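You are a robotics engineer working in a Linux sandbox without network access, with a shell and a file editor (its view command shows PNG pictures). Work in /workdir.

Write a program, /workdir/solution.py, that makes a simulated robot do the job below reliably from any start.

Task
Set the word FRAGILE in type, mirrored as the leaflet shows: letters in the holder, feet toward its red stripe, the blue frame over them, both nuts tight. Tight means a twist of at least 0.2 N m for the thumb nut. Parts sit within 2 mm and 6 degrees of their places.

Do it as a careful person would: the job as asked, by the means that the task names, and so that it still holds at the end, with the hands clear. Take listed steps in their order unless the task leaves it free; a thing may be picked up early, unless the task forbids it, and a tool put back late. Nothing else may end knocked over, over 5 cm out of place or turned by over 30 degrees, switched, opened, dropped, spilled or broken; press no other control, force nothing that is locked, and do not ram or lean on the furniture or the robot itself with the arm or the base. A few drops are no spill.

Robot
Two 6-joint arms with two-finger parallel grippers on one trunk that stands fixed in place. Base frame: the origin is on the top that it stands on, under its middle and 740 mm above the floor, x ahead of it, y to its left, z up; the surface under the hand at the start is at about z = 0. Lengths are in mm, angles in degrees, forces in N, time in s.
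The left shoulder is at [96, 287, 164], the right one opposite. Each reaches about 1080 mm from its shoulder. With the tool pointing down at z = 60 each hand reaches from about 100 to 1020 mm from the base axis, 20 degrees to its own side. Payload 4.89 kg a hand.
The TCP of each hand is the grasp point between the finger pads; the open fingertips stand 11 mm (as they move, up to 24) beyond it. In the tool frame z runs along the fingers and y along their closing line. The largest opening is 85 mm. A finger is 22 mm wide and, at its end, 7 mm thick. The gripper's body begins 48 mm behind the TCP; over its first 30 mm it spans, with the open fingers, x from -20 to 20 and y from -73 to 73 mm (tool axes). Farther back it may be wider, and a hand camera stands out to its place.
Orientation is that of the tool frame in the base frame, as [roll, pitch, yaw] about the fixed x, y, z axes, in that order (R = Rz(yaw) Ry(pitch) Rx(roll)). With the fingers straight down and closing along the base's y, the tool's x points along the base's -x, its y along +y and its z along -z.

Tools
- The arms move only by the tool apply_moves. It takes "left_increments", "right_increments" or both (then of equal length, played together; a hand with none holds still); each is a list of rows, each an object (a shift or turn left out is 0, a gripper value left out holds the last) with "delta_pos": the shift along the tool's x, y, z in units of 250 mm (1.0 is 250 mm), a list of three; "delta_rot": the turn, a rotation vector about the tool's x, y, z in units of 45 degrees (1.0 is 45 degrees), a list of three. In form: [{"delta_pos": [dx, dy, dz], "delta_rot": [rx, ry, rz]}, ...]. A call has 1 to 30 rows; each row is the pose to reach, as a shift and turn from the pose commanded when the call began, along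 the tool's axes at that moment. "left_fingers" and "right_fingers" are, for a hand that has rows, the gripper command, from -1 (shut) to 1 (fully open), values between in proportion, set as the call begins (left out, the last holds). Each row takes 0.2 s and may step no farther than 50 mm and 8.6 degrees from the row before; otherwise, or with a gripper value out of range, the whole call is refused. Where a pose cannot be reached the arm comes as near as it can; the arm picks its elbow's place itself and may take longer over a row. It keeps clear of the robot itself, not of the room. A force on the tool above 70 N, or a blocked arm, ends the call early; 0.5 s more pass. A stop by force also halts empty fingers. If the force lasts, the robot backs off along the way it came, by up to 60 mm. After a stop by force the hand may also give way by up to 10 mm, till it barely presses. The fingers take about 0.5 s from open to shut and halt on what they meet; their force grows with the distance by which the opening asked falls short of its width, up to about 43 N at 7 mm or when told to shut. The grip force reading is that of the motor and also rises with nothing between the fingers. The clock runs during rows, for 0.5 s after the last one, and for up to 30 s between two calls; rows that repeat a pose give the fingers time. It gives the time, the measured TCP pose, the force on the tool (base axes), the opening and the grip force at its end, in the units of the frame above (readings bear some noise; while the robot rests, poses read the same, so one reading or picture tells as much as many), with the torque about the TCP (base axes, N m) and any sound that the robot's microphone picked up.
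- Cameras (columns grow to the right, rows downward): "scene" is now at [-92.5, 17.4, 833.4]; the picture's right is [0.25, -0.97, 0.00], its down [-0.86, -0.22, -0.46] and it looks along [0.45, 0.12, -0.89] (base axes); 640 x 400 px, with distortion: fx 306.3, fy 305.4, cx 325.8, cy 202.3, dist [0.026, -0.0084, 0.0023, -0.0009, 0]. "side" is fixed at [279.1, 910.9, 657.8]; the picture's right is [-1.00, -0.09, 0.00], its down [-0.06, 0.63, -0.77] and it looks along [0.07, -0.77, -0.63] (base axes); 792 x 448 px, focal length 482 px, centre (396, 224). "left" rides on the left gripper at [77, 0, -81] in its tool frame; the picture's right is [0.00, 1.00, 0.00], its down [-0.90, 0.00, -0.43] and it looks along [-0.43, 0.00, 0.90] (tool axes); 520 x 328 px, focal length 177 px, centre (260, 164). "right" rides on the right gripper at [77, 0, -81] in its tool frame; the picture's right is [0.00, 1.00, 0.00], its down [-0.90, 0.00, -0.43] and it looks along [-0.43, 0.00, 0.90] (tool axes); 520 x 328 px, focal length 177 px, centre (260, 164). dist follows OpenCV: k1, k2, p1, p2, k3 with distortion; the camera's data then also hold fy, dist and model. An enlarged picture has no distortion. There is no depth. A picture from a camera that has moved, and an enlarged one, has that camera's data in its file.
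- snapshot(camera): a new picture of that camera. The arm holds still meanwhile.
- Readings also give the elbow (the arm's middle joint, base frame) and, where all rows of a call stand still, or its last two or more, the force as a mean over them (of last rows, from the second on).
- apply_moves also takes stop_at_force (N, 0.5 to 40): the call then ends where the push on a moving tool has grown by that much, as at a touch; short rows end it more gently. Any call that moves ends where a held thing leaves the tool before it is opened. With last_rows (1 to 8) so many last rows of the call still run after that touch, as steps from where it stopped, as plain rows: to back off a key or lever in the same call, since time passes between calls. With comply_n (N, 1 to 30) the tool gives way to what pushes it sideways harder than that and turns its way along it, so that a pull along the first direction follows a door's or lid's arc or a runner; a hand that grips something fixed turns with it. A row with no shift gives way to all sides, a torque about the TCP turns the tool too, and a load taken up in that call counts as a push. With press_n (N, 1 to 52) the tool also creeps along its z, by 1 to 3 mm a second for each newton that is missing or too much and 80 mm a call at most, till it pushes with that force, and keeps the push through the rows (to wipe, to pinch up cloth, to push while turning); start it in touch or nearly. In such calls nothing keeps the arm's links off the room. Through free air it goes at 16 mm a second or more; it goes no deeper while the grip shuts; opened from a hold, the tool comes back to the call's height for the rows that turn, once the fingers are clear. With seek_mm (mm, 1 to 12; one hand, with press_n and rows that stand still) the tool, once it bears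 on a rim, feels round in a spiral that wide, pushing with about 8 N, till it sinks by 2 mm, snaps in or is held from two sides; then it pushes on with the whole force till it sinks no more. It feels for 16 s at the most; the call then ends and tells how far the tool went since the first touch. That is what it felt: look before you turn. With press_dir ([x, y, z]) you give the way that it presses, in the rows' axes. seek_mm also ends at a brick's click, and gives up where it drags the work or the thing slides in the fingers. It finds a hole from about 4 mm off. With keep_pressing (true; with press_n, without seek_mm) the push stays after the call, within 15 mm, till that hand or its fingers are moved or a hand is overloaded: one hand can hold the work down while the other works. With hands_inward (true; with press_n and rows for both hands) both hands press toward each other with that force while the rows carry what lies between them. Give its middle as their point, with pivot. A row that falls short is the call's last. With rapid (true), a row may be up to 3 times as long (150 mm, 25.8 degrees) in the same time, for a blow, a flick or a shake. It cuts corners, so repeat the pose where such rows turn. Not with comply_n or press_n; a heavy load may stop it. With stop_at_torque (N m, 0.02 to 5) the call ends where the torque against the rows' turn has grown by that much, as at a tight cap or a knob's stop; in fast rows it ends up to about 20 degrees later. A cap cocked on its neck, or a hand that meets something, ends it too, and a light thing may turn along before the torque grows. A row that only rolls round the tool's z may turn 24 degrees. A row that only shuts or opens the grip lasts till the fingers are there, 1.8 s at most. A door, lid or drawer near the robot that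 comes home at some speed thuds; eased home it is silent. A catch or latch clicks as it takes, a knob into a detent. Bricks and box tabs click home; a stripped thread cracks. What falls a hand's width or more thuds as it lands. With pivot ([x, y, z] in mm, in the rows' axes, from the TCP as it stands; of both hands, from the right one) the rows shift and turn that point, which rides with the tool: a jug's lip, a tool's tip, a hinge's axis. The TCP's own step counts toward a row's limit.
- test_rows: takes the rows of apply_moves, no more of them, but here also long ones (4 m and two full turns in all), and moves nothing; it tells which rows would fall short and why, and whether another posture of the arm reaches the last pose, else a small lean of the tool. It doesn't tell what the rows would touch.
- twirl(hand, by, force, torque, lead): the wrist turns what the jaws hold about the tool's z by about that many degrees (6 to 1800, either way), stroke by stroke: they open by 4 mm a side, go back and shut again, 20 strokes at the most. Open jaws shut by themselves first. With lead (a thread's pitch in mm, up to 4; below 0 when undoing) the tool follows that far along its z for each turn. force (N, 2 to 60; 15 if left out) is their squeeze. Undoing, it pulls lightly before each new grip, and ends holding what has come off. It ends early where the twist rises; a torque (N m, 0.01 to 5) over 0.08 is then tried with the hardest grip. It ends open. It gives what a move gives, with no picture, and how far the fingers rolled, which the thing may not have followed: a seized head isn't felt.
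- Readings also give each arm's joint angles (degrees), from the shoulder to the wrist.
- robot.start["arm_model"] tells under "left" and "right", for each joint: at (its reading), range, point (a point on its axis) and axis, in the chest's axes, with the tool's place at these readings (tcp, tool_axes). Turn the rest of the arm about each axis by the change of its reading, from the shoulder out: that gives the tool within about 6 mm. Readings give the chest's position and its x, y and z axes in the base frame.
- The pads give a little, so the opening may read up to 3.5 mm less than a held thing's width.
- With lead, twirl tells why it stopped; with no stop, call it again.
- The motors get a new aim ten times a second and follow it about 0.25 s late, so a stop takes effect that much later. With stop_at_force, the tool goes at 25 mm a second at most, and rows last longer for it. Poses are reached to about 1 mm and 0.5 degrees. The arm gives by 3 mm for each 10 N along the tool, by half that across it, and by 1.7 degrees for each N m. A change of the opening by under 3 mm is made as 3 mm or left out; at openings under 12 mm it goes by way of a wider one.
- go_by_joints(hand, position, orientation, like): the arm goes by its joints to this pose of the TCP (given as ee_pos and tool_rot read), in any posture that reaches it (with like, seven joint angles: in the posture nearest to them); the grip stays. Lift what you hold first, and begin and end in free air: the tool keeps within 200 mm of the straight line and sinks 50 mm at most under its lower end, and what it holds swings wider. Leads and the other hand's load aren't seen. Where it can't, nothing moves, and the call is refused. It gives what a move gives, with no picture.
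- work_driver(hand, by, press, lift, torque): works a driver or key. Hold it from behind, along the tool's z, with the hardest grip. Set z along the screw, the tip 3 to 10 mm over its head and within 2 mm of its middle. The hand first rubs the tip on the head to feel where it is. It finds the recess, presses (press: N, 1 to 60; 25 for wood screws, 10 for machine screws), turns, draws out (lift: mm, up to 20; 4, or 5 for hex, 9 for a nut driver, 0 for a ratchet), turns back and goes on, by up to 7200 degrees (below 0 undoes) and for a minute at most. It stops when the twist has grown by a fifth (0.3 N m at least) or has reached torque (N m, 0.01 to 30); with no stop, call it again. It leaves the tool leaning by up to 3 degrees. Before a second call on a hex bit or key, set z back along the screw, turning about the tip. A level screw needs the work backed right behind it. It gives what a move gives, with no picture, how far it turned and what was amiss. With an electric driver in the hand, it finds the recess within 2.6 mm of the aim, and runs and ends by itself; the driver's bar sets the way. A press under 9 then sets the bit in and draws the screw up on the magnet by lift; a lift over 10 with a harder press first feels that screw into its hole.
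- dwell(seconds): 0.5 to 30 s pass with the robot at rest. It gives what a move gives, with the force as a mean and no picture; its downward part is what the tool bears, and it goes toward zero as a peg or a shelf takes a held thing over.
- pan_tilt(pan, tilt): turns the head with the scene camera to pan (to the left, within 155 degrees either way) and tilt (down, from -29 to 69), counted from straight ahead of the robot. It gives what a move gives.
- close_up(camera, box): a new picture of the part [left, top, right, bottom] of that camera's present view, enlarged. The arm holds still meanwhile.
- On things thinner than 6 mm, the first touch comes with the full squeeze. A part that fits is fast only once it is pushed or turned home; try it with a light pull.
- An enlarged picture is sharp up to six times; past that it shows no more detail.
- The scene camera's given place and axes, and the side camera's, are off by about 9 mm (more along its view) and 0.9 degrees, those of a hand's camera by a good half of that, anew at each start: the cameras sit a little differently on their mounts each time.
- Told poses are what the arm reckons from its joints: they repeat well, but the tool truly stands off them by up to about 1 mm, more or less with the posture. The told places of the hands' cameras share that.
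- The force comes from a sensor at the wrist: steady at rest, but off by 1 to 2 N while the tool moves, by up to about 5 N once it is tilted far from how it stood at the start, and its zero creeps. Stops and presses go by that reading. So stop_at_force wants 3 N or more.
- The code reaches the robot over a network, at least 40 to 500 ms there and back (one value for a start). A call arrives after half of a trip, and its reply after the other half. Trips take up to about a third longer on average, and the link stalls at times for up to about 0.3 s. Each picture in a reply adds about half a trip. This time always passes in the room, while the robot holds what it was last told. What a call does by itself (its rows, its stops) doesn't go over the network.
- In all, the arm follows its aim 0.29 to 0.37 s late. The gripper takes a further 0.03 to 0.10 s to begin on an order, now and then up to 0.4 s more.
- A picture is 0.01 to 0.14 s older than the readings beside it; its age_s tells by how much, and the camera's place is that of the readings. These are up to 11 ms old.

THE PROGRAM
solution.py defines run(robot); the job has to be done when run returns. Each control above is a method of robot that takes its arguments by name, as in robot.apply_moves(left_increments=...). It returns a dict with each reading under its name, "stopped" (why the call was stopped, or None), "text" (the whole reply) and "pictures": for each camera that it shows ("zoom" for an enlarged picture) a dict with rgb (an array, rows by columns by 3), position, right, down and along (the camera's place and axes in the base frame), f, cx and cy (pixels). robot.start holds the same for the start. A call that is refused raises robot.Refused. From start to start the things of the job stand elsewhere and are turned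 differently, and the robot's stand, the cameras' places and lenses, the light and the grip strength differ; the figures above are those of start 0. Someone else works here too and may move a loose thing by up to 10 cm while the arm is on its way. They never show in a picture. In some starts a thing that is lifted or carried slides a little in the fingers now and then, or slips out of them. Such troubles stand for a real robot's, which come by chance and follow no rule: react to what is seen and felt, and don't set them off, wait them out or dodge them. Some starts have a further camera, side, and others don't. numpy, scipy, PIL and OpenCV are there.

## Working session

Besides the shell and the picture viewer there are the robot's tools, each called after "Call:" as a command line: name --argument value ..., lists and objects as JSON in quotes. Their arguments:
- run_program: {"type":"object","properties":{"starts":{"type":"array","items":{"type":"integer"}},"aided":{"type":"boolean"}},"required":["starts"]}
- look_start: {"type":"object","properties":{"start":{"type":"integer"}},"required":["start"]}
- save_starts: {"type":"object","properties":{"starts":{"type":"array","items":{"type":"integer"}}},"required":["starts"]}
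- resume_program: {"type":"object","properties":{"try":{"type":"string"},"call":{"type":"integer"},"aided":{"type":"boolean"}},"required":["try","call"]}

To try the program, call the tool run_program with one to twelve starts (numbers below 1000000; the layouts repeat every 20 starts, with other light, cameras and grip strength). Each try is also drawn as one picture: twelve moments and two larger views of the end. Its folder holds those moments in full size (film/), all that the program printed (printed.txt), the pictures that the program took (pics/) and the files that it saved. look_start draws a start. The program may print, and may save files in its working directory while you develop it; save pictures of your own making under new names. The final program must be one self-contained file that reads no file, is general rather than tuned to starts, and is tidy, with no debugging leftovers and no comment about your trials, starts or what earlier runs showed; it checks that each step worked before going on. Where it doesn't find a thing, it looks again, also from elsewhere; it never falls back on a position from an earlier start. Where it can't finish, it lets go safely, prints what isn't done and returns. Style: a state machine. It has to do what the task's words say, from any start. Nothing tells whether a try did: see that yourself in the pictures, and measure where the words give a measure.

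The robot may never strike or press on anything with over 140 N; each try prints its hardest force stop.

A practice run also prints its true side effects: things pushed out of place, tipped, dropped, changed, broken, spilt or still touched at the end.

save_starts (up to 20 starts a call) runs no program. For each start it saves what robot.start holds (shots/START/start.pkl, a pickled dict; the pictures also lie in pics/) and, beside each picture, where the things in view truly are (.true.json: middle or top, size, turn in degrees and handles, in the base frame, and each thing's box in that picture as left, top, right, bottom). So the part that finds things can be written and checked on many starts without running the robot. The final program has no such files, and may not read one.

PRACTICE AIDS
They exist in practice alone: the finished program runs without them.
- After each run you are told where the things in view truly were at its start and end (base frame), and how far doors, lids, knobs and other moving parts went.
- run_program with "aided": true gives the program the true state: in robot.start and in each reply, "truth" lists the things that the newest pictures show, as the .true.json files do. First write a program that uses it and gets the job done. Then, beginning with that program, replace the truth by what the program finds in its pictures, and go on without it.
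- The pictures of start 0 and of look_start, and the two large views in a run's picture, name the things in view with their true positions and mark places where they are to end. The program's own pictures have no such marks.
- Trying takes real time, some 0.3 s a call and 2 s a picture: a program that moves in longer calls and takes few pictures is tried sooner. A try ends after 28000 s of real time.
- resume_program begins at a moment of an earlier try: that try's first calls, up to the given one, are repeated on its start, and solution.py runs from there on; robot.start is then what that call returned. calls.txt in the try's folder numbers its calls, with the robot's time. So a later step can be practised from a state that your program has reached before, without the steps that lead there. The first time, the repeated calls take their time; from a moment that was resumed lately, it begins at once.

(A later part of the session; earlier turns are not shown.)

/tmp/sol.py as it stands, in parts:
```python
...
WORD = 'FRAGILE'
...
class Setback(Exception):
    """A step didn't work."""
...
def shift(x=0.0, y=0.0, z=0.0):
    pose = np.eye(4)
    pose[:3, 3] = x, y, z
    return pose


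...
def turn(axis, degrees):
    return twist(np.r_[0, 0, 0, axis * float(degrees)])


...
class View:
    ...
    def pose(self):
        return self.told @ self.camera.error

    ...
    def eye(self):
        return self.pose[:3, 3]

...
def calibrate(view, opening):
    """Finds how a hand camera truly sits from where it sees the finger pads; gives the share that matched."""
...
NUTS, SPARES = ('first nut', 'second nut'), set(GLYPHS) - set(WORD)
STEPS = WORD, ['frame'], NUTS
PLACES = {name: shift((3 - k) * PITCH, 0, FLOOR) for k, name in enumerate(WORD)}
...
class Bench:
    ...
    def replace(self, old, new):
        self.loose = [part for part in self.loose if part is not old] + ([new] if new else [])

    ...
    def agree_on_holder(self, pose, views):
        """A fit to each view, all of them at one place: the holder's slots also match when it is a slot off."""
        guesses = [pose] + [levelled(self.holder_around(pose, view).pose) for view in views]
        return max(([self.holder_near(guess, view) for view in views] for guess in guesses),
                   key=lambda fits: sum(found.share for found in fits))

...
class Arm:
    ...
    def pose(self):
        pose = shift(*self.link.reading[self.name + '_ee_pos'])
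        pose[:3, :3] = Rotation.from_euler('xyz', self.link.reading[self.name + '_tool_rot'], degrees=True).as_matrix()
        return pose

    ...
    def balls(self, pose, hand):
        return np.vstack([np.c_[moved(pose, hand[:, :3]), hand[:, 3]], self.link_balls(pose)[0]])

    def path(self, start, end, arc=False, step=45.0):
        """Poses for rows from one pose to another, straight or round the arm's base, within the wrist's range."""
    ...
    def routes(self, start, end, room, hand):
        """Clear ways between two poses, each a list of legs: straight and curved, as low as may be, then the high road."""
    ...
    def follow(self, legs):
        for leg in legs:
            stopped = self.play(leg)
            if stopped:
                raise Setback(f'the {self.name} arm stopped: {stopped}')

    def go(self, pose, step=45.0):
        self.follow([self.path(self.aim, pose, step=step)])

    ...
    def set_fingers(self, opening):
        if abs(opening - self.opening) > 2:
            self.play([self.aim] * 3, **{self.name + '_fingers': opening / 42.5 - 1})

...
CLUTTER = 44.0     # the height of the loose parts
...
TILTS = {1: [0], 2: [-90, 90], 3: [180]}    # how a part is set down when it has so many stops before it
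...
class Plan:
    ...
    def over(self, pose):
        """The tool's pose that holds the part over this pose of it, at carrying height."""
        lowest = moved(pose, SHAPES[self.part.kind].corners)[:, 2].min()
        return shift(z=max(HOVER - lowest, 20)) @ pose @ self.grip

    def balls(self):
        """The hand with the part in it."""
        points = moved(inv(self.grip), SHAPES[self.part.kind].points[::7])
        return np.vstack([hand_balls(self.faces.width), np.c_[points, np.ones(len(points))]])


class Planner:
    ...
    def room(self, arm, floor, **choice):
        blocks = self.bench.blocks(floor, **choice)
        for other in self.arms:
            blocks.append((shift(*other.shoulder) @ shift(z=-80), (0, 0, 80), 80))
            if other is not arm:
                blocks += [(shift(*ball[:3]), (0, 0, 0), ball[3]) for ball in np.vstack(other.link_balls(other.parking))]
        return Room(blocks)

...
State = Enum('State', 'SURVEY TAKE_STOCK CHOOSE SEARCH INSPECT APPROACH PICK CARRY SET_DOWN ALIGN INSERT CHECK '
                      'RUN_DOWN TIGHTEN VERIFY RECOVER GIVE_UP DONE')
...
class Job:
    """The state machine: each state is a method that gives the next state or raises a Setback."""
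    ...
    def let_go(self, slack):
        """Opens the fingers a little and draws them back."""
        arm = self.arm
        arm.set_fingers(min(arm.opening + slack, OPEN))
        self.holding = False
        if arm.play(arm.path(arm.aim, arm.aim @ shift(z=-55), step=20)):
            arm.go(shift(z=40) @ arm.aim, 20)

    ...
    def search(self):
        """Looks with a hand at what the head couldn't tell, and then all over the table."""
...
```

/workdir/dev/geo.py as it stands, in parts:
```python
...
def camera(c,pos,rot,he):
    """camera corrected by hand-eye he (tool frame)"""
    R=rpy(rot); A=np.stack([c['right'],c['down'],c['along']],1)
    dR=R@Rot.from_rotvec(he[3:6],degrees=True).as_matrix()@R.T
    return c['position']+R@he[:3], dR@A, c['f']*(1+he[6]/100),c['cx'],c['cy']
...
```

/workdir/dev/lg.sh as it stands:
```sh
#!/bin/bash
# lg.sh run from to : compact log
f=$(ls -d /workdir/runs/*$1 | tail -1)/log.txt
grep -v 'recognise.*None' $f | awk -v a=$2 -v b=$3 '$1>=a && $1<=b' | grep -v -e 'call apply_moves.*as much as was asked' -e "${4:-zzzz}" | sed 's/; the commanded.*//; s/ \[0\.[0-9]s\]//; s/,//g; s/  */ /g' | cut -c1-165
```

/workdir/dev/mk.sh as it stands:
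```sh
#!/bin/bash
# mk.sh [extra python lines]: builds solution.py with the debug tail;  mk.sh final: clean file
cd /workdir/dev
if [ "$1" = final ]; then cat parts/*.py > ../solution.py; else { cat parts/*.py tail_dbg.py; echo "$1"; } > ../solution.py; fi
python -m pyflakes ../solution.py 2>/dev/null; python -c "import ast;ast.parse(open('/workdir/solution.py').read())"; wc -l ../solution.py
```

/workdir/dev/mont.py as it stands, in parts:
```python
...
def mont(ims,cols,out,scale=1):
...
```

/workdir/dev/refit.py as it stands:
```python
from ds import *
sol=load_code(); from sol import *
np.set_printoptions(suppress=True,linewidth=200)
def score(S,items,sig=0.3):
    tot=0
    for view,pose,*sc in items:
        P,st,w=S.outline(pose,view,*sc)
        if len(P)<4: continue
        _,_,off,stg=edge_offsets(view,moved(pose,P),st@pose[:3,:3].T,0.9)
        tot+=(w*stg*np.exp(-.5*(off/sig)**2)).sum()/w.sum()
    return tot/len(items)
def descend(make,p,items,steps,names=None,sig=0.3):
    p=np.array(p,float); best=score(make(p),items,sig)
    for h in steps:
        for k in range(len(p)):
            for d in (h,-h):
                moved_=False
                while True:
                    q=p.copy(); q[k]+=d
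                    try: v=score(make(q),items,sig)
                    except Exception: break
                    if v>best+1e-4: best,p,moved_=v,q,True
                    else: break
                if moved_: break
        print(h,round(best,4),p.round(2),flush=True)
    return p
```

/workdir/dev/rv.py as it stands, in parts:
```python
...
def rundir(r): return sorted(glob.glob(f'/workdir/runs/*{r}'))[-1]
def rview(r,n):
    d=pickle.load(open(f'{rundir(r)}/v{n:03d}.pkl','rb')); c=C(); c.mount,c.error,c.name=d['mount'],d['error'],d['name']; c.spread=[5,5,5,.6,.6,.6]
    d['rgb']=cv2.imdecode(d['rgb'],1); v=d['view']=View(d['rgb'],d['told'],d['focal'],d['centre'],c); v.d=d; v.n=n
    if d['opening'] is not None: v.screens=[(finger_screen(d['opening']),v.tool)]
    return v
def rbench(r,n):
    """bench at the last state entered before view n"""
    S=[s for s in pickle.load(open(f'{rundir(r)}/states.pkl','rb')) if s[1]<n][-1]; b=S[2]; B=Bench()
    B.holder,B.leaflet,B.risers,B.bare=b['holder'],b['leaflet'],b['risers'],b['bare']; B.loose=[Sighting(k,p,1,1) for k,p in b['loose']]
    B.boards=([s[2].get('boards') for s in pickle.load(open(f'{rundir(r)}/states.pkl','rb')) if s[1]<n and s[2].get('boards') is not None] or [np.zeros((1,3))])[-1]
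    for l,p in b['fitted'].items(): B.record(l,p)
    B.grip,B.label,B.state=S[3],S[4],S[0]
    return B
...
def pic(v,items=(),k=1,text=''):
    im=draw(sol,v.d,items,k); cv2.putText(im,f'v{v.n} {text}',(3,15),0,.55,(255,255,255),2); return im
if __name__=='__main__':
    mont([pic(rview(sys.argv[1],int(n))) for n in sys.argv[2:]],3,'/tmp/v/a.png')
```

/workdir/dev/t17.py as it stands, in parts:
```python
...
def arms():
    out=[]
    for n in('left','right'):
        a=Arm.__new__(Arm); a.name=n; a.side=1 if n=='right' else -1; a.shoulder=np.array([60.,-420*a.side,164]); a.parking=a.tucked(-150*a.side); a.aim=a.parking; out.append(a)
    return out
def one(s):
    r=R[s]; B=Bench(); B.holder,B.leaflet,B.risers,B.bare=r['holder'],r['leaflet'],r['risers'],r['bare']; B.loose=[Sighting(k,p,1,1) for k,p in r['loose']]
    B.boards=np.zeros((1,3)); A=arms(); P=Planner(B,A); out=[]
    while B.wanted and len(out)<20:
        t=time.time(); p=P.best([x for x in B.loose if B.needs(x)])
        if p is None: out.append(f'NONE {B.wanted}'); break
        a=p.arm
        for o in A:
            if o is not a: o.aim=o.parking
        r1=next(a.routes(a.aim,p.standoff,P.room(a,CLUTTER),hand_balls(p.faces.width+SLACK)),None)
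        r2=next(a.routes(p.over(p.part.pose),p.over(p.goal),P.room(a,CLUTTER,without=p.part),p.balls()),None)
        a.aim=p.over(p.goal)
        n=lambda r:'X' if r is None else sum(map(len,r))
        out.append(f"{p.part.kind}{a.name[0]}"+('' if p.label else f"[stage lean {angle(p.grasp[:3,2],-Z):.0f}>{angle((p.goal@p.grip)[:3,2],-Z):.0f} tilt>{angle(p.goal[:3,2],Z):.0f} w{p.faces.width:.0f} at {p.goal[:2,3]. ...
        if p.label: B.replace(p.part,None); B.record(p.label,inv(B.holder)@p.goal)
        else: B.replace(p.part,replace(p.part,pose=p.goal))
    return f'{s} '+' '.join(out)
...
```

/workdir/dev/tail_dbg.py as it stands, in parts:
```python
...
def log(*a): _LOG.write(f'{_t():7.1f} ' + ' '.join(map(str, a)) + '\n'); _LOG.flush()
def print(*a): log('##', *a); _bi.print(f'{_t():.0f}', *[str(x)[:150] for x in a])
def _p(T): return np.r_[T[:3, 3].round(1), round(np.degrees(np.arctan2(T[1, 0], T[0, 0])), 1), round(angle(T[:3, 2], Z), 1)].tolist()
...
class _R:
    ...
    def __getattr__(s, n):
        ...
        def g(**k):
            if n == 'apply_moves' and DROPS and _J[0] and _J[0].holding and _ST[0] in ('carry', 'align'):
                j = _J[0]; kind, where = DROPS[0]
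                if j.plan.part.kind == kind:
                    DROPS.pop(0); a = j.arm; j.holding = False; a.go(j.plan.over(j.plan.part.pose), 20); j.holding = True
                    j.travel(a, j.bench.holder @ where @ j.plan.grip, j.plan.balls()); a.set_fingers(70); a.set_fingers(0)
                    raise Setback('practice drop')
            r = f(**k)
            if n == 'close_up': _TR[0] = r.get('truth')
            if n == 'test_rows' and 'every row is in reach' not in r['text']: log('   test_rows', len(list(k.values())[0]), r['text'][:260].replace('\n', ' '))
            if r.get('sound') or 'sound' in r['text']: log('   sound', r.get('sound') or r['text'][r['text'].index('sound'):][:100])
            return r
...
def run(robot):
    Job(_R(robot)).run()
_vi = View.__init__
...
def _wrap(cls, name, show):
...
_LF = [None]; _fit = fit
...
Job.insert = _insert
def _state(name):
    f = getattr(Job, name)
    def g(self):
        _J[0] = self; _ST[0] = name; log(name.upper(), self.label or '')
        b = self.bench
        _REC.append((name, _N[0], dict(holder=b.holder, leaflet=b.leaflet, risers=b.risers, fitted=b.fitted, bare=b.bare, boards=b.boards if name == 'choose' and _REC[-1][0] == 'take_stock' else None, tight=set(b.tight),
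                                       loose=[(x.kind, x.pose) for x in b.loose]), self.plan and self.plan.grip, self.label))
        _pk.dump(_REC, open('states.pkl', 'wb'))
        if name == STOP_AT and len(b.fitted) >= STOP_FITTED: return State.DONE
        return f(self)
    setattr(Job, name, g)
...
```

```bash
cd /workdir/dev; python - <<'E'
s=open('tail_dbg.py').read()
i=s.index("            if n == 'apply_moves' and DROPS"); j=s.index("            r = f(**k)")
s=s[:i]+s[j:]
s=s.replace("    Job(_R(robot)).run()","    _RNG[0] = np.random.default_rng(int(abs(robot.start['left_ee_pos'][0]) * 10))\n    Job(_R(robot)).run()")
s=s.replace("def _state(name):",'''_RNG = [None]; FLIP = [0]; QUICK = [0]
_carry = Job.carry
def _c(j):
    p, a = j.plan, j.arm
    k = 'letter' if p.part.kind in WORD else p.part.kind
    if k in DROPS and p.label and (k != 'letter' or _RNG[0].random() < 0.3):
        DROPS.remove(k); a.go(p.over(p.part.pose), 20)
        legs = next(a.routes(a.aim, p.over(p.goal), j.planner.room(a, CLUTTER), p.balls()))
        poses = [q for leg in legs for q in a.path(leg[0], leg[0]) + leg]
        n = int(_RNG[0].uniform(0.3, 1.1) * len(poses))
        a.follow([poses[:n + 1]]); a.set_fingers(a.opening + 15); a.set_fingers(0)
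        raise Setback(f'practice drop of {p.part.kind} at {_p(a.pose)}')
    return _carry(j)
Job.carry = _c
_choose, _into, _STEPS = Job.choose, Planner.into_holder, STEPS
def _ch(j):
    global STEPS
    nuts = [x for x in j.bench.loose if x.kind == 'nut']
    if FLIP[0] and nuts and not any(x.pose[2, 2] < -0.9 for x in nuts) and FLIP[0] < 7:
        FLIP[0] += 1; STEPS = (NUTS,); TILTS[1] = [180]
        Planner.into_holder = lambda s, part, floor: part.pose[2, 2] < -0.9 and Plan(s.arms[0], part, None, np.eye(4), 0, part.pose)
    else:
        FLIP[0] = 0; STEPS = _STEPS; TILTS[1] = [0]; Planner.into_holder = _into
    return _choose(j)
Job.choose = _ch
_rd = Job.run_down
def _r(j):
    if not QUICK[0]: return _rd(j)
    if j.arm.aim[2, 3] < 80: j.let_go(1)
    j.bench.tight.add(j.label); return State.CHOOSE
Job.run_down = _r
_wrap(Bench, 'find_stud', lambda r, b, l, h, v, s: f'v{v.n} {_p(r)} off {(r - h @ PLACES[l])[:3, 3].round(1)} sh {_LF[0].share:.2f}')
_wrap(Bench, 'agree_on_holder', lambda r, b, p, vs: f'{[(_p(x.pose), round(float(x.share), 2)) for x in r]}')
def _state(name):''')
open('tail_dbg.py','w').write(s)
E
cat > t38.py <<'E'
from rv import *
import re
# replay holder_views on logged views with fresh calibration
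for f in sorted(glob.glob('/workdir/runs/024_start*/log.txt')):
    r=f.split('/')[-2]; L=open(f).read()
    cal={}
    for m in re.finditer(r'calibrate v(\d+)',L):
        v=rview(r,int(m.group(1))); calibrate(v,85.); cal[v.camera.name]=v.camera.error
    for m in list(re.finditer(r'holder_views \[(\d+), (\d+)\] \[([^\]]*)\]',L))[:2]:
        vs=[rview(r,int(m.group(k))) for k in (1,2)]
        for v in vs: v.camera.error=cal[v.camera.name]
        B=rbench(r,vs[0].n); x,y,z,yaw,_=map(float,m.group(3).split(','))
        tr=[t for t in vs[0].d['truth'] if t['name']=='type holder'][0]
        out=[]
        for dx in (-24,24):
            t=time.time(); F=B.agree_on_holder(shift(x,y,0)@turn(Z,yaw)@shift(dx,9)@turn(Z,2),vs)
            out.append([((f.pose[:2,3]-tr['centre'][:2]).round(1).tolist(),round(float(f.share),2)) for f in F])
        print(r,vs[0].n,len(B.fitted),out,f'{time.time()-t:.1f}s',flush=True)
E
OMP_NUM_THREADS=1 python t38.py; sed -i 's/^    B.boards=np.zeros/    B.boards=np.zeros/' t17.py; OMP_NUM_THREADS=1 python t17.py | grep -c NONE
```

```text
024_start161 14 0 [[([-0.2, -0.7], 0.76), ([-1.2, -2.1], 0.71)], [([-0.2, -0.7], 0.76), ([-1.2, -2.1], 0.71)]] 2.5s
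024_start161 47 3 [[([6.7, -23.4], 0.56), ([6.1, -25.1], 0.53)], [([6.7, -23.4], 0.56), ([6.1, -25.1], 0.53)]] 5.8s
024_start162 22 0 [[([-0.7, 0.1], 0.76), ([0.3, -0.6], 0.76)], [([-0.7, 0.1], 0.76), ([0.3, -0.6], 0.76)]] 2.6s
024_start162 50 1 [[([-0.5, 0.3], 0.73), ([0.4, -0.7], 0.75)], [([-0.5, 0.3], 0.73), ([0.4, -0.7], 0.75)]] 3.2s
024_start165 22 0 [[([-0.1, 0.1], 0.78), ([-1.4, -1.2], 0.8)], [([-0.1, 0.1], 0.78), ([-1.4, -1.2], 0.8)]] 2.4s
024_start165 84 7 [[([-0.2, 0.2], 0.51), ([-1.4, -1.0], 0.5)], [([-0.2, 0.3], 0.51), ([-1.4, -1.0], 0.5)]] 12.4s
024_start168 22 0 [[([-0.4, 0.5], 0.78), ([-1.0, -0.2], 0.78)], [([-0.4, 0.5], 0.78), ([-1.0, -0.2], 0.78)]] 2.1s
024_start168 45 0 [[([-0.4, 0.5], 0.77), ([-1.1, -0.4], 0.79)], [([-0.4, 0.5], 0.77), ([-1.1, -0.4], 0.79)]] 1.9s
024_start170 22 0 [[([0.3, 1.1], 0.6), ([-0.9, 0.1], 0.7)], [([0.3, 1.1], 0.6), ([-0.9, 0.1], 0.69)]] 2.3s
024_start170 83 10 [[([1.0, -0.5], 0.64), ([-0.8, -0.7], 0.6)], [([1.0, -0.5], 0.64), ([-0.8, -0.7], 0.59)]] 20.7s
024_start172 22 0 [[([-1.2, -0.5], 0.73), ([0.9, -2.0], 0.69)], [([-1.2, -0.5], 0.73), ([0.9, -2.0], 0.69)]] 2.1s
024_start172 49 1 [[([-1.0, -0.7], 0.7), ([0.7, -2.0], 0.66)], [([-1.0, -0.7], 0.7), ([0.7, -2.0], 0.66)]] 3.5s
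024_start173 22 0 [[([-0.3, 0.1], 0.75), ([-0.5, -0.9], 0.76)], [([-0.3, 0.1], 0.75), ([-0.5, -0.9], 0.76)]] 2.2s
024_start173 81 7 [[([-0.0, -0.1], 0.68), ([-0.8, -1.3], 0.63)], [([-0.0, -0.1], 0.68), ([-0.8, -1.3], 0.63)]] 12.1s
024_start175 22 0 [[([-0.2, -0.3], 0.72), ([-1.3, -0.2], 0.77)], [([-0.3, -0.3], 0.72), ([-1.3, -0.2], 0.78)]] 2.6s
024_start175 45 0 [[([-0.2, -0.4], 0.74), ([-1.2, -0.2], 0.79)], [([-0.2, -0.4], 0.74), ([-1.2, -0.2], 0.79)]] 2.2s
0
```

```bash
cd /workdir/dev; sed -i 's/^    Job(_R(robot)).run()/    if FLIP[0] and _RNG[0].random() < 0.5: FLIP[0] = 0; DROPS.append("letter")\n    Job(_R(robot)).run()/' tail_dbg.py; ./mk.sh "DROPS[:]=['frame','nut']; FLIP[0]=1; QUICK[0]=1; MOST_SETBACKS=9"
```

```text
2057 ../solution.py
```

Call:
run_program --starts '[181,188,193,182,185,190,192,195]' --aided true

```text
start 181: the program ran to its end; ended at 2924 s after 1645 calls; force stops 0; side effects: none; picture: runs/025_start181/film.png
truly, at the start (base frame, mm): type holder middle [389.0, 22.0, 20.0], turned -72.0 degrees; letter g type middle [272.0, 30.0, 18.0], turned -32.0 degrees; letter e type middle [434.0, 427.0, 22.0], turned 19.0 degrees; letter i type middle [373.0, 371.0, 24.0], turned -30.0 degrees; letter r type middle [360.0, 298.0, 24.0], turned 142.0 degrees; letter f type middle [289.0, 462.0, 18.0], turned -83.0 degrees; letter l type middle [531.0, 332.0, 18.0], turned 34.0 degrees; letter a type middle [347.0, 196.0, 10.0], turned 111.0 degrees; clamp frame middle [378.0, -185.0, 22.0], turned 0.0 degrees; thumb nut middle [338.0, -270.0, 13.0], turned 90.0 degrees; thumb nut middle [412.0, -248.0, 13.0], turned -61.0 degrees; type leaflet middle [623.0, 40.0, 133.0], turned -90.0 degrees; letter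 p type middle [426.0, 263.0, 24.0], turned -87.0 degrees; type board middle [365.0, 320.0, 3.0], turned -89.0 degrees; letter t type middle [304.0, 377.0, 24.0], turned -92.0 degrees; clamp board middle [378.0, -225.0, 9.0], turned -90.0 degrees
truly, at the end (base frame, mm): type holder middle [389.0, 22.0, 20.0], turned -72.0 degrees; letter g type middle [390.0, 22.0, 32.0], turned -72.0 degrees; letter e type middle [368.0, 90.0, 32.0], turned -73.0 degrees; letter i type middle [382.0, 45.0, 32.0], turned -73.0 degrees; letter r type middle [404.0, -24.0, 32.0], turned -72.0 degrees; letter f type middle [411.0, -47.0, 32.0], turned -72.0 degrees; letter l type middle [375.0, 68.0, 32.0], turned -72.0 degrees; letter a type middle [397.0, -1.0, 32.0], turned -73.0 degrees; clamp frame middle [362.0, -14.0, 19.0], turned -70.0 degrees; thumb nut middle [338.0, -270.0, 13.0], turned 90.0 degrees; thumb nut middle [412.0, -248.0, 13.0], turned -61.0 degrees
630 CARRY: practice drop of frame at [388.7, -1.2, 90.8, 115.0, 179.8]
903 SEARCH: no part that can be taken was found for: frame
1155 SEARCH: no part that can be taken was found for: frame
1407 SEARCH: no part that can be taken was found for: frame
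1652 SEARCH: no part that can be taken was found for: frame
1890 SEARCH: no part that can be taken was found for: frame
2149 SEARCH: no part that can be taken was found for: frame
2404 SEARCH: no part that can be taken was found for: frame
2653 SEARCH: no part that can be taken was found for: frame
2911 SEARCH: no part that can be taken was found for: frame
2911 Giving up. Not done: frame, first nut, second nut.

start 188: the program ran to its end; ended at 1065 s after 666 calls; force stops 0; side effects: none; picture: runs/025_start188/film.png
truly, at the start (base frame, mm): type holder middle [338.0, 82.0, 20.0], turned -87.0 degrees; letter g type middle [124.0, 261.0, 18.0], turned 157.0 degrees; letter e type middle [430.0, 188.0, 18.0], turned -86.0 degrees; letter i type middle [333.0, 427.0, 24.0], turned -91.0 degrees; letter r type middle [331.0, 344.0, 24.0], turned 0.0 degrees; letter f type middle [393.0, 449.0, 24.0], turned 89.0 degrees; letter l type middle [229.0, 134.0, 18.0], turned -178.0 degrees; letter a type middle [184.0, 271.0, 10.0], turned -175.0 degrees; clamp frame middle [328.0, -135.0, 22.0], turned 0.0 degrees; thumb nut middle [326.0, -273.0, 7.0], turned -62.0 degrees; thumb nut middle [324.0, -190.0, 13.0], turned -176.0 degrees; type leaflet middle [573.0, 90.0, 133.0], turned -90.0 degrees; clamp board middle [328.0, -175.0, 9.0], turned -90.0 degrees; letter p type middle [381.0, 306.0, 24.0], turned -94.0 degrees
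truly, at the end (base frame, mm): type holder middle [338.0, 82.0, 20.0], turned -87.0 degrees; letter g type middle [338.0, 83.0, 32.0], turned -86.0 degrees; letter e type middle [334.0, 155.0, 32.0], turned -87.0 degrees; letter i type middle [337.0, 106.0, 32.0], turned -87.0 degrees; letter r type middle [341.0, 35.0, 32.0], turned -87.0 degrees; letter f type middle [341.0, 11.0, 32.0], turned -87.0 degrees; letter l type middle [335.0, 131.0, 32.0], turned -87.0 degrees; letter a type middle [339.0, 59.0, 32.0], turned -87.0 degrees; clamp frame middle [324.0, 4.0, 48.0], turned 70.0 degrees; thumb nut middle [326.0, -273.0, 7.0], turned -62.0 degrees; thumb nut middle [324.0, -190.0, 13.0], turned -176.0 degrees
277 PICK: the fingers missed the E
626 CARRY: practice drop of frame at [333.2, 13.5, 90.4, -115.8, 178.9]
680 TAKE_STOCK: the holder isn't where it was
733 TAKE_STOCK: the holder isn't where it was
785 TAKE_STOCK: the holder isn't where it was
837 TAKE_STOCK: the holder isn't where it was
891 TAKE_STOCK: the holder isn't where it was
943 TAKE_STOCK: the holder isn't where it was
996 TAKE_STOCK: the holder isn't where it was
1048 TAKE_STOCK: the holder isn't where it was
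1048 Giving up. Not done: frame, first nut, second nut.

start 193: the program ran to its end; ended at 843 s after 488 calls; force stops 0; side effects: none; picture: runs/025_start193/film.png
truly, at the start (base frame, mm): type holder middle [260.0, 73.0, 20.0], turned -74.0 degrees; letter g type middle [380.0, 170.0, 18.0], turned -156.0 degrees; letter e type middle [405.0, 337.0, 18.0], turned 13.0 degrees; letter i type middle [320.0, 416.0, 24.0], turned 17.0 degrees; letter r type middle [257.0, 336.0, 24.0], turned -6.0 degrees; letter f type middle [139.0, 296.0, 18.0], turned 146.0 degrees; letter l type middle [110.0, 232.0, 18.0], turned -38.0 degrees; letter a type middle [443.0, 486.0, 18.0], turned -171.0 degrees; clamp frame middle [278.0, -135.0, 22.0], turned 0.0 degrees; thumb nut middle [321.0, -189.0, 13.0], turned -177.0 degrees; thumb nut middle [279.0, -273.0, 7.0], turned 20.0 degrees; type leaflet middle [523.0, 90.0, 133.0], turned -90.0 degrees; clamp board middle [278.0, -175.0, 9.0], turned -90.0 degrees; letter p type middle [338.0, 307.0, 24.0], turned -88.0 degrees; type board middle [278.0, 365.0, 3.0], turned -90.0 degrees
truly, at the end (base frame, mm): type holder middle [260.0, 73.0, 20.0], turned -74.0 degrees; letter g type middle [260.0, 73.0, 32.0], turned -75.0 degrees; letter e type middle [240.0, 143.0, 32.0], turned -74.0 degrees; letter i type middle [253.0, 97.0, 32.0], turned -74.0 degrees; letter r type middle [273.0, 27.0, 32.0], turned -74.0 degrees; letter f type middle [279.0, 4.0, 32.0], turned -74.0 degrees; letter l type middle [247.0, 119.0, 32.0], turned -74.0 degrees; letter a type middle [266.0, 50.0, 32.0], turned -74.0 degrees; clamp frame middle [259.0, 73.0, 27.0], turned 106.0 degrees; thumb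 nut middle [293.0, -45.0, 44.0], turned -134.0 degrees; thumb nut middle [226.0, 191.0, 44.0], turned 76.0 degrees
512 CARRY: practice drop of frame at [269.3, -27.8, 91.7, 53.0, 179.1]
679 CARRY: practice drop of nut at [313.6, -154.1, 94.5, 81.6, 179.6]
843 FRAGILE is set, framed and clamped.

start 182: the program ran to its end; ended at 3320 s after 1715 calls; force stops 0; side effects: none; picture: runs/025_start182/film.png
truly, at the start (base frame, mm): type holder middle [296.0, 16.0, 20.0], turned -89.0 degrees; letter g type middle [277.0, 264.0, 24.0], turned 146.0 degrees; letter e type middle [191.0, 51.0, 18.0], turned -89.0 degrees; letter i type middle [328.0, 373.0, 24.0], turned -85.0 degrees; letter r type middle [328.0, 315.0, 24.0], turned -92.0 degrees; letter f type middle [188.0, 176.0, 18.0], turned -58.0 degrees; letter l type middle [377.0, 92.0, 18.0], turned 97.0 degrees; letter a type middle [324.0, 435.0, 10.0], turned -117.0 degrees; clamp frame middle [328.0, -185.0, 22.0], turned 0.0 degrees; thumb nut middle [366.0, -261.0, 13.0], turned 59.0 degrees; thumb nut middle [284.0, -315.0, 10.0], turned 171.0 degrees; type leaflet middle [573.0, 40.0, 133.0], turned -90.0 degrees; clamp board middle [328.0, -225.0, 9.0], turned -90.0 degrees; letter p type middle [388.0, 257.0, 24.0], turned -88.0 degrees; type board middle [328.0, 315.0, 3.0], turned -90.0 degrees; letter t type middle [268.0, 373.0, 24.0], turned -93.0 degrees
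truly, at the end (base frame, mm): type holder middle [296.0, 16.0, 20.0], turned -89.0 degrees; letter g type middle [295.0, 16.0, 32.0], turned -88.0 degrees; letter e type middle [294.0, 89.0, 32.0], turned -88.0 degrees; letter i type middle [295.0, 41.0, 32.0], turned -88.0 degrees; letter r type middle [297.0, -32.0, 32.0], turned -88.0 degrees; letter f type middle [297.0, -55.0, 32.0], turned -89.0 degrees; letter l type middle [294.0, 64.0, 32.0], turned -88.0 degrees; letter a type middle [296.0, -7.0, 32.0], turned -88.0 degrees; clamp frame middle [298.0, 2.0, 54.0], turned 84.0 degrees; thumb nut middle [366.0, -261.0, 13.0], turned 59.0 degrees; thumb nut middle [284.0, -315.0, 10.0], turned 171.0 degrees
285 CARRY: the left arm stopped: stopped in row 4 (left hand): the held thing left the tool; the commanded pose is now the measured one
751 CARRY: practice drop of frame at [298.0, 2.3, 91.0, 84.1, 179.6]
1096 SEARCH: no part that can be taken was found for: I, E
1432 SEARCH: no part that can be taken was found for: I, E
1746 SEARCH: no part that can be taken was found for: I, E
2064 SEARCH: no part that can be taken was found for: I, E
2375 SEARCH: no part that can be taken was found for: I, E
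2688 SEARCH: no part that can be taken was found for: I, E
2996 SEARCH: no part that can be taken was found for: I, E
3306 SEARCH: no part that can be taken was found for: I, E
3306 Giving up. Not done: I, E, frame, first nut, second nut.

start 185: the simulator could not run this start; take another

start 190: the program ran to its end; ended at 1844 s after 1315 calls; force stops 0; side effects: none; picture: runs/025_start190/film.png
truly, at the start (base frame, mm): type holder middle [351.0, 51.0, 20.0], turned 5.0 degrees; letter g type middle [496.0, 437.0, 21.0], turned -103.0 degrees; letter e type middle [203.0, 171.0, 18.0], turned -156.0 degrees; letter i type middle [413.0, 419.0, 24.0], turned -76.0 degrees; letter r type middle [378.0, 365.0, 24.0], turned -92.0 degrees; letter f type middle [223.0, 463.0, 18.0], turned 97.0 degrees; letter l type middle [254.0, 450.0, 16.0], turned -7.0 degrees; letter a type middle [476.0, 492.0, 18.0], turned -89.0 degrees; clamp frame middle [386.0, -130.0, 22.0], turned 0.0 degrees; thumb nut middle [425.0, -261.0, 10.0], turned -52.0 degrees; thumb nut middle [376.0, -231.0, 13.0], turned -18.0 degrees; type leaflet middle [631.0, 96.0, 133.0], turned -90.0 degrees; mailer leaflet middle [619.0, 925.0, 133.0], turned -90.0 degrees; clamp board middle [386.0, -170.0, 9.0], turned -90.0 degrees; letter p type middle [438.0, 307.0, 24.0], turned -88.0 degrees
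truly, at the end (base frame, mm): type holder middle [351.0, 51.0, 20.0], turned 5.0 degrees; letter g type middle [351.0, 52.0, 32.0], turned 5.0 degrees; letter e type middle [279.0, 45.0, 32.0], turned 5.0 degrees; letter i type middle [327.0, 49.0, 32.0], turned -175.0 degrees; letter r type middle [398.0, 56.0, 32.0], turned 5.0 degrees; letter f type middle [422.0, 58.0, 32.0], turned 5.0 degrees; letter l type middle [303.0, 47.0, 32.0], turned 5.0 degrees; letter a type middle [375.0, 54.0, 32.0], turned 5.0 degrees; clamp frame middle [373.0, -56.0, 4.0], turned 2.0 degrees; thumb nut middle [425.0, -261.0, 10.0], turned -52.0 degrees; thumb nut middle [376.0, -231.0, 13.0], turned -18.0 degrees
326 CARRY: practice drop of F at [334.9, 136.8, 106.5, 16.3, 179.7]
527 CARRY: practice drop of frame at [371.5, -55.7, 91.4, -177.9, 179.1]
673 INSPECT: the letter isn't where it was seen
860 SEARCH: no part that can be taken was found for: frame
1041 SEARCH: no part that can be taken was found for: frame
1221 SEARCH: no part that can be taken was found for: frame
1361 INSPECT: the letter isn't where it was seen
1517 SEARCH: no part that can be taken was found for: frame
1651 INSPECT: the letter isn't where it was seen
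1830 SEARCH: no part that can be taken was found for: frame
1830 Giving up. Not done: frame, first nut, second nut.

start 192: the program ran to its end; ended at 797 s after 430 calls; force stops 0; side effects: none; picture: runs/025_start192/film.png
truly, at the start (base frame, mm): type holder middle [247.0, -72.0, 20.0], turned -12.0 degrees; letter g type middle [115.0, 265.0, 18.0], turned 157.0 degrees; letter e type middle [104.0, 47.0, 18.0], turned -57.0 degrees; letter i type middle [278.0, 323.0, 24.0], turned -85.0 degrees; letter r type middle [278.0, 265.0, 24.0], turned -92.0 degrees; letter f type middle [323.0, 399.0, 18.0], turned 168.0 degrees; letter l type middle [214.0, 100.0, 18.0], turned -149.0 degrees; letter a type middle [373.0, 50.0, 18.0], turned -37.0 degrees; clamp frame middle [279.0, -230.0, 22.0], turned 2.0 degrees; thumb nut middle [274.0, -334.0, 13.0], turned 35.0 degrees; thumb nut middle [322.0, -313.0, 13.0], turned 92.0 degrees; type leaflet middle [516.0, 4.0, 133.0], turned -88.0 degrees; clamp board middle [280.0, -270.0, 9.0], turned -88.0 degrees; letter p type middle [338.0, 207.0, 24.0], turned -88.0 degrees; type board middle [278.0, 265.0, 3.0], turned -90.0 degrees
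truly, at the end (base frame, mm): type holder middle [247.0, -72.0, 20.0], turned -12.0 degrees; letter g type middle [247.0, -72.0, 32.0], turned -13.0 degrees; letter e type middle [177.0, -57.0, 32.0], turned -12.0 degrees; letter i type middle [223.0, -66.0, 32.0], turned 168.0 degrees; letter r type middle [294.0, -82.0, 32.0], turned -12.0 degrees; letter f type middle [317.0, -87.0, 32.0], turned -12.0 degrees; letter l type middle [200.0, -61.0, 32.0], turned -12.0 degrees; letter a type middle [270.0, -77.0, 32.0], turned -12.0 degrees; clamp frame middle [247.0, -72.0, 27.0], turned -12.0 degrees; thumb nut middle [127.0, -46.0, 44.0], turned 56.0 degrees; thumb nut middle [367.0, -98.0, 44.0], turned 137.0 degrees
538 CARRY: practice drop of frame at [247.9, -72.6, 91.7, 167.9, 179.9]
622 CARRY: practice drop of nut at [332.5, -263.2, 95.1, 150.4, 179.7]
797 FRAGILE is set, framed and clamped.

start 195: the program ran to its end; ended at 749 s after 465 calls; force stops 0; side effects: none; picture: runs/025_start195/film.png
truly, at the start (base frame, mm): type holder middle [334.0, -40.0, 20.0], turned 54.0 degrees; letter g type middle [221.0, 132.0, 18.0], turned -173.0 degrees; letter e type middle [235.0, 353.0, 18.0], turned 146.0 degrees; letter i type middle [378.0, 323.0, 24.0], turned -85.0 degrees; letter r type middle [342.0, 257.0, 24.0], turned 85.0 degrees; letter f type middle [483.0, 44.0, 18.0], turned -55.0 degrees; letter l type middle [443.0, 156.0, 22.0], turned 142.0 degrees; letter a type middle [392.0, 444.0, 18.0], turned 173.0 degrees; clamp frame middle [378.0, -235.0, 22.0], turned 0.0 degrees; thumb nut middle [381.0, -286.0, 13.0], turned -172.0 degrees; thumb nut middle [415.0, -365.0, 10.0], turned -15.0 degrees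; letter p type middle [438.0, 207.0, 24.0], turned -88.0 degrees; type leaflet middle [623.0, -10.0, 133.0], turned -90.0 degrees; type board middle [378.0, 265.0, 3.0], turned -90.0 degrees; clamp board middle [378.0, -275.0, 9.0], turned -90.0 degrees; letter t type middle [318.0, 323.0, 24.0], turned -93.0 degrees
truly, at the end (base frame, mm): type holder middle [334.0, -40.0, 20.0], turned 54.0 degrees; letter g type middle [334.0, -40.0, 32.0], turned 54.0 degrees; letter e type middle [292.0, -98.0, 32.0], turned 54.0 degrees; letter i type middle [320.0, -59.0, 32.0], turned -126.0 degrees; letter r type middle [362.0, -1.0, 32.0], turned 54.0 degrees; letter f type middle [376.0, 18.0, 32.0], turned 54.0 degrees; letter l type middle [306.0, -79.0, 32.0], turned 54.0 degrees; letter a type middle [348.0, -21.0, 32.0], turned 54.0 degrees; clamp frame middle [334.0, -40.0, 27.0], turned 54.0 degrees; thumb nut middle [262.0, -140.0, 44.0], turned -177.0 degrees; thumb nut middle [406.0, 60.0, 44.0], turned 84.0 degrees
219 CARRY: practice drop of A at [379.0, 312.2, 105.7, 136.1, 179.8]
424 CARRY: practice drop of frame at [352.3, -117.7, 91.3, -146.4, 179.7]
554 CARRY: practice drop of nut at [332.3, -227.1, 94.5, 137.5, 180.0]
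697 retry first nut
749 FRAGILE is set, framed and clamped.
```

```bash
cd /workdir/dev; grep -h -B6 '## .*held thing left' /workdir/runs/0*_start*/log.txt | grep -e 'CARRY [A-Za-z]' -e 'CARRY $' -e '##' | cut -c1-100; ls /workdir/runs/025_start181/film | tail -4; python - <<'E'
import cv2,glob,numpy as np
from rv import *
import re
ims=[]
for r in ('025_start181','025_start188','025_start182','025_start190'):
    L=open(rundir(r)+'/log.txt').read(); L=L[L.index('practice drop of frame'):]
    m=re.search(r'holder_views \[(\d+), (\d+)\]',L)
    for k in (1,2): ims.append(pic(rview(r,int(m.group(k))),text=r))
mont(ims,4,'/tmp/v/a.png')
E
```

```text
  238.0 CARRY I
  241.2 ## CARRY: the right arm stopped: stopped in row 4 (right hand): the held thing left the tool
  468.2 CARRY 
  474.7 ## CARRY: the left arm stopped: stopped in row 13 (left hand): the held thing left the tool;
  672.7 CARRY 
  676.3 ## SET_DOWN: the part isn't seen in the fingers
  678.4 ## RECOVER: the right arm stopped: stopped in row 2 (right hand): the held thing left the to
  777.5 CARRY frame
  781.9 ## CARRY: the left arm stopped: stopped in row 4 (left hand): the held thing left the tool; 
  230.0 CARRY A
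  231.5 ## CARRY: the right arm stopped: stopped in row 4 (right hand): the held thing left the tool
  364.2 CARRY R
  369.3 ## CARRY: the right arm stopped: stopped in row 13 (right hand): the held thing left the too
  399.5 CARRY frame
  402.6 ## CARRY: the left arm stopped: stopped in row 4 (left hand): the held thing left the tool; 
  308.4 CARRY frame
  312.0 ## CARRY: the left arm stopped: stopped in row 8 (left hand): the held thing left the tool; 
  889.0 CARRY second nut
  890.5 ## CARRY: the right arm stopped: stopped in row 4 (right hand): the held thing left the tool
  283.1 CARRY E
  284.9 ## CARRY: the left arm stopped: stopped in row 4 (left hand): the held thing left the tool; 
08_1756s.png
09_2061s.png
10_2539s.png
11_2924s.pngTraceback (most recent call last):
  File "<stdin>", line 8, in <module>
AttributeError: 'NoneType' object has no attribute 'group'
```

View /tmp/v/a.png

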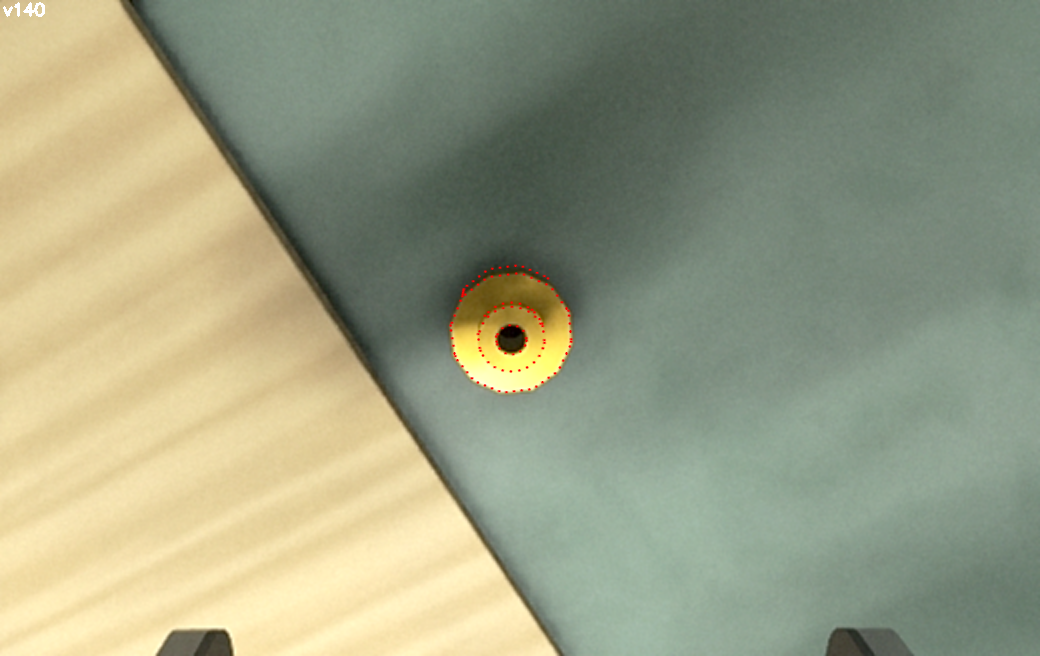

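```bash
cd /workdir/dev; rm -f /tmp/v/a.png; python - <<'E'
import cv2,glob,numpy as np
from rv import *
import re
ims=[]
for r in ('025_start181','025_start188','025_start182','025_start190'):
    L=open(rundir(r)+'/log.txt').read(); L=L[L.index('practice drop of frame'):]
    n=int(re.search(r'agree_on_holder.*?\n.*?\[(\d+), (\d+)\]',L,re.S).group(1)) 
    print(r,n)
    for k in (0,1): ims.append(pic(rview(r,n+k),text=r))
mont(ims,4,'/tmp/v/a.png')
E
for x in "181 630 760" "188 626 682" "182 751 860" "190 527 680"; do set -- $x; ./lg.sh 025_start$1 $2 $3 set_f | head -32; echo; done
```

```text
025_start181 95
 630.1 ## CARRY: practice drop of frame at [388.7 -1.2 90.8 115.0 179.8]
 630.1 RECOVER frame
 634.9 feel False to [388.9 -1.1 145.8 115.0 179.8] at [389.1 -1.3 146.0 115.0 179.8] F [-0.1 0.2 -0.1]
 634.9 SURVEY frame
 650.3 TAKE_STOCK frame
 672.8 travel right [378.3 19.2 118.7 -165.0 180.0] True
 679.9 travel right [399.8 23.8 118.7 15.0 180.0] True
 679.9 agree_on_holder [([389.1 21.8 0.6 -72.6 0.3] 0.53) ([390.0 20.9 0.5 -72.4 0.3] 0.62)] [11.7s]
 679.9 holder_views [95 96] [389.6 21.3 0.0 -72.5 0.0] [12.1s]
 679.9 seated frame [95 96] False sh 0.29
 679.9 seated F [95 96] [71.5 0.2 13.8 -0.6 0.4] sh 0.66
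 679.9 seated R [95 96] [48.8 -0.1 13.9 0.1 0.8] sh 0.70
 679.9 seated A [95 96] [24.5 -0.1 13.9 -0.4 0.6] sh 0.70
 679.9 seated G [95 96] [-0.1 0.2 14.0 -0.2 0.1] sh 0.71
 679.9 seated I [95 96] [-24.3 0.2 13.9 -0.4 0.3] sh 0.72
 679.9 seated L [95 96] [-48.1 0.1 14.4 0.1 0.6] sh 0.75
 679.9 seated E [95 96] [-71.1 0.3 14.1 0.0 0.3] sh 0.74
 679.9 recognise v88 [ 407. -248. 3.] -> nut [411.7 -248.8 6.1 21.6 0.0] sh 0.90 ev 66
 679.9 recognise v88 [ 333. -269. 3.] -> nut [337.4 -270.6 6.0 0.6 0.0] sh 0.90 ev 65
 679.9 recognise v79 [421. 255. 3.] -> P [430.9 264.4 0.0 -87.5 0.0] sh 0.77 ev 150
 679.9 recognise v80 [300. 369. 3.] -> T [308.0 379.4 0.1 -91.8 0.0] sh 0.79 ev 137
 679.9 CHOOSE frame
 679.9 best frame right None cost 11.8 w 10.4 grasp [341.4 -20.8 44.1 -69.0 180.0] goal [377.9 -184.0 18.0 0.0 0.0]
 679.9 INSPECT 
 703.2 travel right [382.3 -8.4 147.6 15.0 180.0] True
 703.2 refit [97] frame [358.8 -14.1 18.0 111.0 0.0] -> frame [364.2 -14.9 15.1 109.8 31.5] sh 0.74 ev 478 [1.7s]
 703.2 APPROACH 
 703.2 CHOOSE 
 703.2 SEARCH 
 728.4 travel left [237.8 658.4 107.3 -105.0 180.0] True
 728.4 CHOOSE 
 728.4 SEARCH 

 626.0 ## CARRY: practice drop of frame at [333.2 13.5 90.4 -115.8 178.9]
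 626.0 RECOVER frame
 630.3 feel False to [332.9 14.5 145.4 -115.8 178.9] at [333.5 14.3 146.2 -115.8 178.9] F [ 0.6 0.4 -1.1]
 630.3 SURVEY frame
 643.8 TAKE_STOCK frame
 659.8 travel left [326.3 82.7 118.0 180.0 180.0] True
 666.2 travel left [347.1 82.9 118.0 0.0 180.0] True
 666.2 agree_on_holder [([337.3 82.7 0.4 -86.8 0.4] 0.46) ([337.5 82.4 -0.1 -86.7 0.1] 0.32)] [12.0s]
 666.2 holder_views [115] [337.3 82.7 0.0 -86.8 0.0] [12.4s]
 666.2 seated frame [115] False sh 0.29
 666.2 seated F [115] False sh 0.45
 679.7 travel left [313.1 10.9 125.7 0.0 180.0] True
 679.7 find_holder v117 None [2.8s]
 679.7 ## TAKE_STOCK: the holder isn't where it was
 679.7 RECOVER frame
 679.7 SURVEY frame

 755.9 feel False to [298.2 2.0 146.0 84.1 179.6] at [297.8 2.3 146.2 84.1 179.7] F [-0.2 -0.2 -1.6]
 755.9 SURVEY frame
 772.5 TAKE_STOCK frame
 800.1 travel left [284.5 16.2 117.4 180.0 180.0] True
 808.0 travel left [305.7 17.2 117.4 0.0 180.0] True
 808.0 agree_on_holder [([295.5 16.7 -0.3 -88.6 0.2] 0.51) ([295.3 16.9 -0.0 -88.6 0.3] 0.44)] [12.1s]
 808.0 holder_views [114 115] [295.4 16.8 0.0 -88.6 0.0] [12.5s]
 808.0 seated frame [114 115] False sh 0.30
 808.0 seated F [114 115] [72.1 -0.4 14.0 -0.9 0.9] sh 0.49
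 808.0 seated R [114 115] [48.9 0.1 14.2 -0.6 0.3] sh 0.52
 808.0 seated A [114 115] [24.4 0.2 14.1 0.4 0.4] sh 0.51
 808.0 seated G [114 115] [0.4 -0.1 14.0 -0.3 0.2] sh 0.58
 808.0 seated I [114 115] False sh 0.55
 823.4 travel left [266.9 41.3 125.2 0.0 180.0] True
 823.4 find_holder v116 ([294.7 17.1 -0.1 -88.3 0.4] 0.46) [3.3s]
 823.4 seated I [116] False sh 0.67
 823.4 seated L [114 115] [-47.0 1.1 13.9 -0.2 0.5] sh 0.50
 823.4 seated E [114 115] False sh 0.38
 829.6 travel left [264.7 89.5 125.2 0.0 180.0] True
 829.6 find_holder v117 ([295.0 16.9 -0.7 -88.5 0.4] 0.45) [2.9s]
 829.6 seated E [117] False sh 0.28
 829.6 recognise v107 [ 361. -256. 3.] -> nut [365.1 -258.8 6.0 -2.0 0.0] sh 0.90 ev 61
 829.6 recognise v111 [ 279. -311. 3.] -> nut [281.6 -307.3 8.8 0.5 40.7] sh 0.82 ev 44
 829.6 recognise v99 [380. 253. 3.] -> P [388.6 259.2 5.9 -88.0 0.1] sh 0.77 ev 140
 829.6 recognise v100 [265. 366. 3.] -> T [270.0 378.2 0.0 -92.5 0.1] sh 0.80 ev 148
 829.6 CHOOSE frame
 829.6 SEARCH 
 849.5 travel left [231.8 600.2 106.7 120.0 180.0] True
 849.5 CHOOSE 
 849.5 SEARCH 
 859.3 travel left [382.9 -181.1 106.7 -15.0 180.0] True
 859.3 CHOOSE 

 530.9 feel False to [371.3 -54.8 146.4 -177.9 179.1] at [371.6 -55.7 146.6 -177.9 179.1] F [ 0.3 0.9 -0.1]
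 530.9 SURVEY frame
 546.0 TAKE_STOCK frame
 563.6 travel left [350.3 63.5 117.7 90.0 180.0] True
 570.0 travel left [351.3 41.4 117.7 -90.0 180.0] True
 570.0 agree_on_holder [([349.9 52.6 -0.8 5.4 0.1] 0.71) ([351.0 52.1 -0.9 5.4 0.5] 0.74)] [13.2s]
 570.0 holder_views [116 117] [350.5 52.3 0.0 5.4 0.0] [13.7s]
 570.0 seated frame [116 117] False sh 0.25
 570.0 seated F [116 117] [71.5 0.3 14.1 -0.2 0.2] sh 0.75
 570.0 seated R [116 117] [48.2 -0.1 14.1 -0.2 0.2] sh 0.73
 570.0 seated A [116 117] [24.1 -0.2 14.1 -0.4 0.2] sh 0.73
 570.0 seated G [116 117] [-0.1 0.2 14.0 -0.2 0.5] sh 0.77
 570.0 seated I [116 117] [-23.8 0.3 14.1 -0.2 0.1] sh 0.74
 570.0 seated L [116 117] [-47.9 0.4 14.1 -0.4 0.5] sh 0.77
 570.0 seated E [116 117] [-71.5 0.0 14.1 0.2 0.2] sh 0.75
 570.0 recognise v109 [ 373. -228. 3.] -> nut [379.8 -231.0 0.1 12.8 0.0] sh 0.92 ev 65
 570.0 recognise v108 [ 418. -258. 3.] -> nut [422.6 -254.0 8.9 2.7 40.4] sh 0.90 ev 47
 570.0 recognise v100 [431. 300. 3.] -> P [441.4 309.7 -0.0 -88.2 0.0] sh 0.78 ev 144
 570.0 recognise v101 [312. 413. 3.] -> T [320.2 425.8 -0.1 -92.7 0.1] sh 0.78 ev 135
 570.0 CHOOSE frame
 570.0 best frame left frame cost 2.0 w 47.8 grasp [364.7 -53.8 41.0 -177.0 180.0] goal [350.5 52.3 23.0 5.4 0.0]
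 570.0 INSPECT 
 594.3 travel left [365.2 -78.0 146.7 -90.0 180.0] True
 594.3 refit [118] frame [364.7 -53.8 18.0 3.0 0.0] -> frame [373.8 -53.6 -3.9 2.2 0.6] sh 0.74 ev 501
 594.3 APPROACH 
 594.3 CHOOSE 
 594.3 SEARCH 
 600.0 travel left [196.9 626.7 107.0 0.0 180.0] True
 600.0 CHOOSE 
 600.0 SEARCH 
 609.6 travel left [494.7 -99.3 107.0 -135.0 180.0] True
 609.6 CHOOSE 
Traceback (most recent call last):
  File "<stdin>", line 7, in <module>
AttributeError: 'NoneType' object has no attribute 'group'
```

View /tmp/v/a.png

```text
The path /tmp/v/a.png does not exist. Please provide a valid path.
```

```bash
cd /workdir/dev; python rv.py 025_start181 95 96 97; cp /tmp/v/a.png /tmp/v/b.png; python - <<'E'
from rv import *
ims=[pic(rview('025_start'+r,n),text=r) for r,ns in (('181',(95,96,97)),('188',(115,116,117)),('182',(114,115,116)),('190',(116,117,118))) for n in ns]
mont(ims,3,'/tmp/v/a.png')
E
```

```text
(no output)
```

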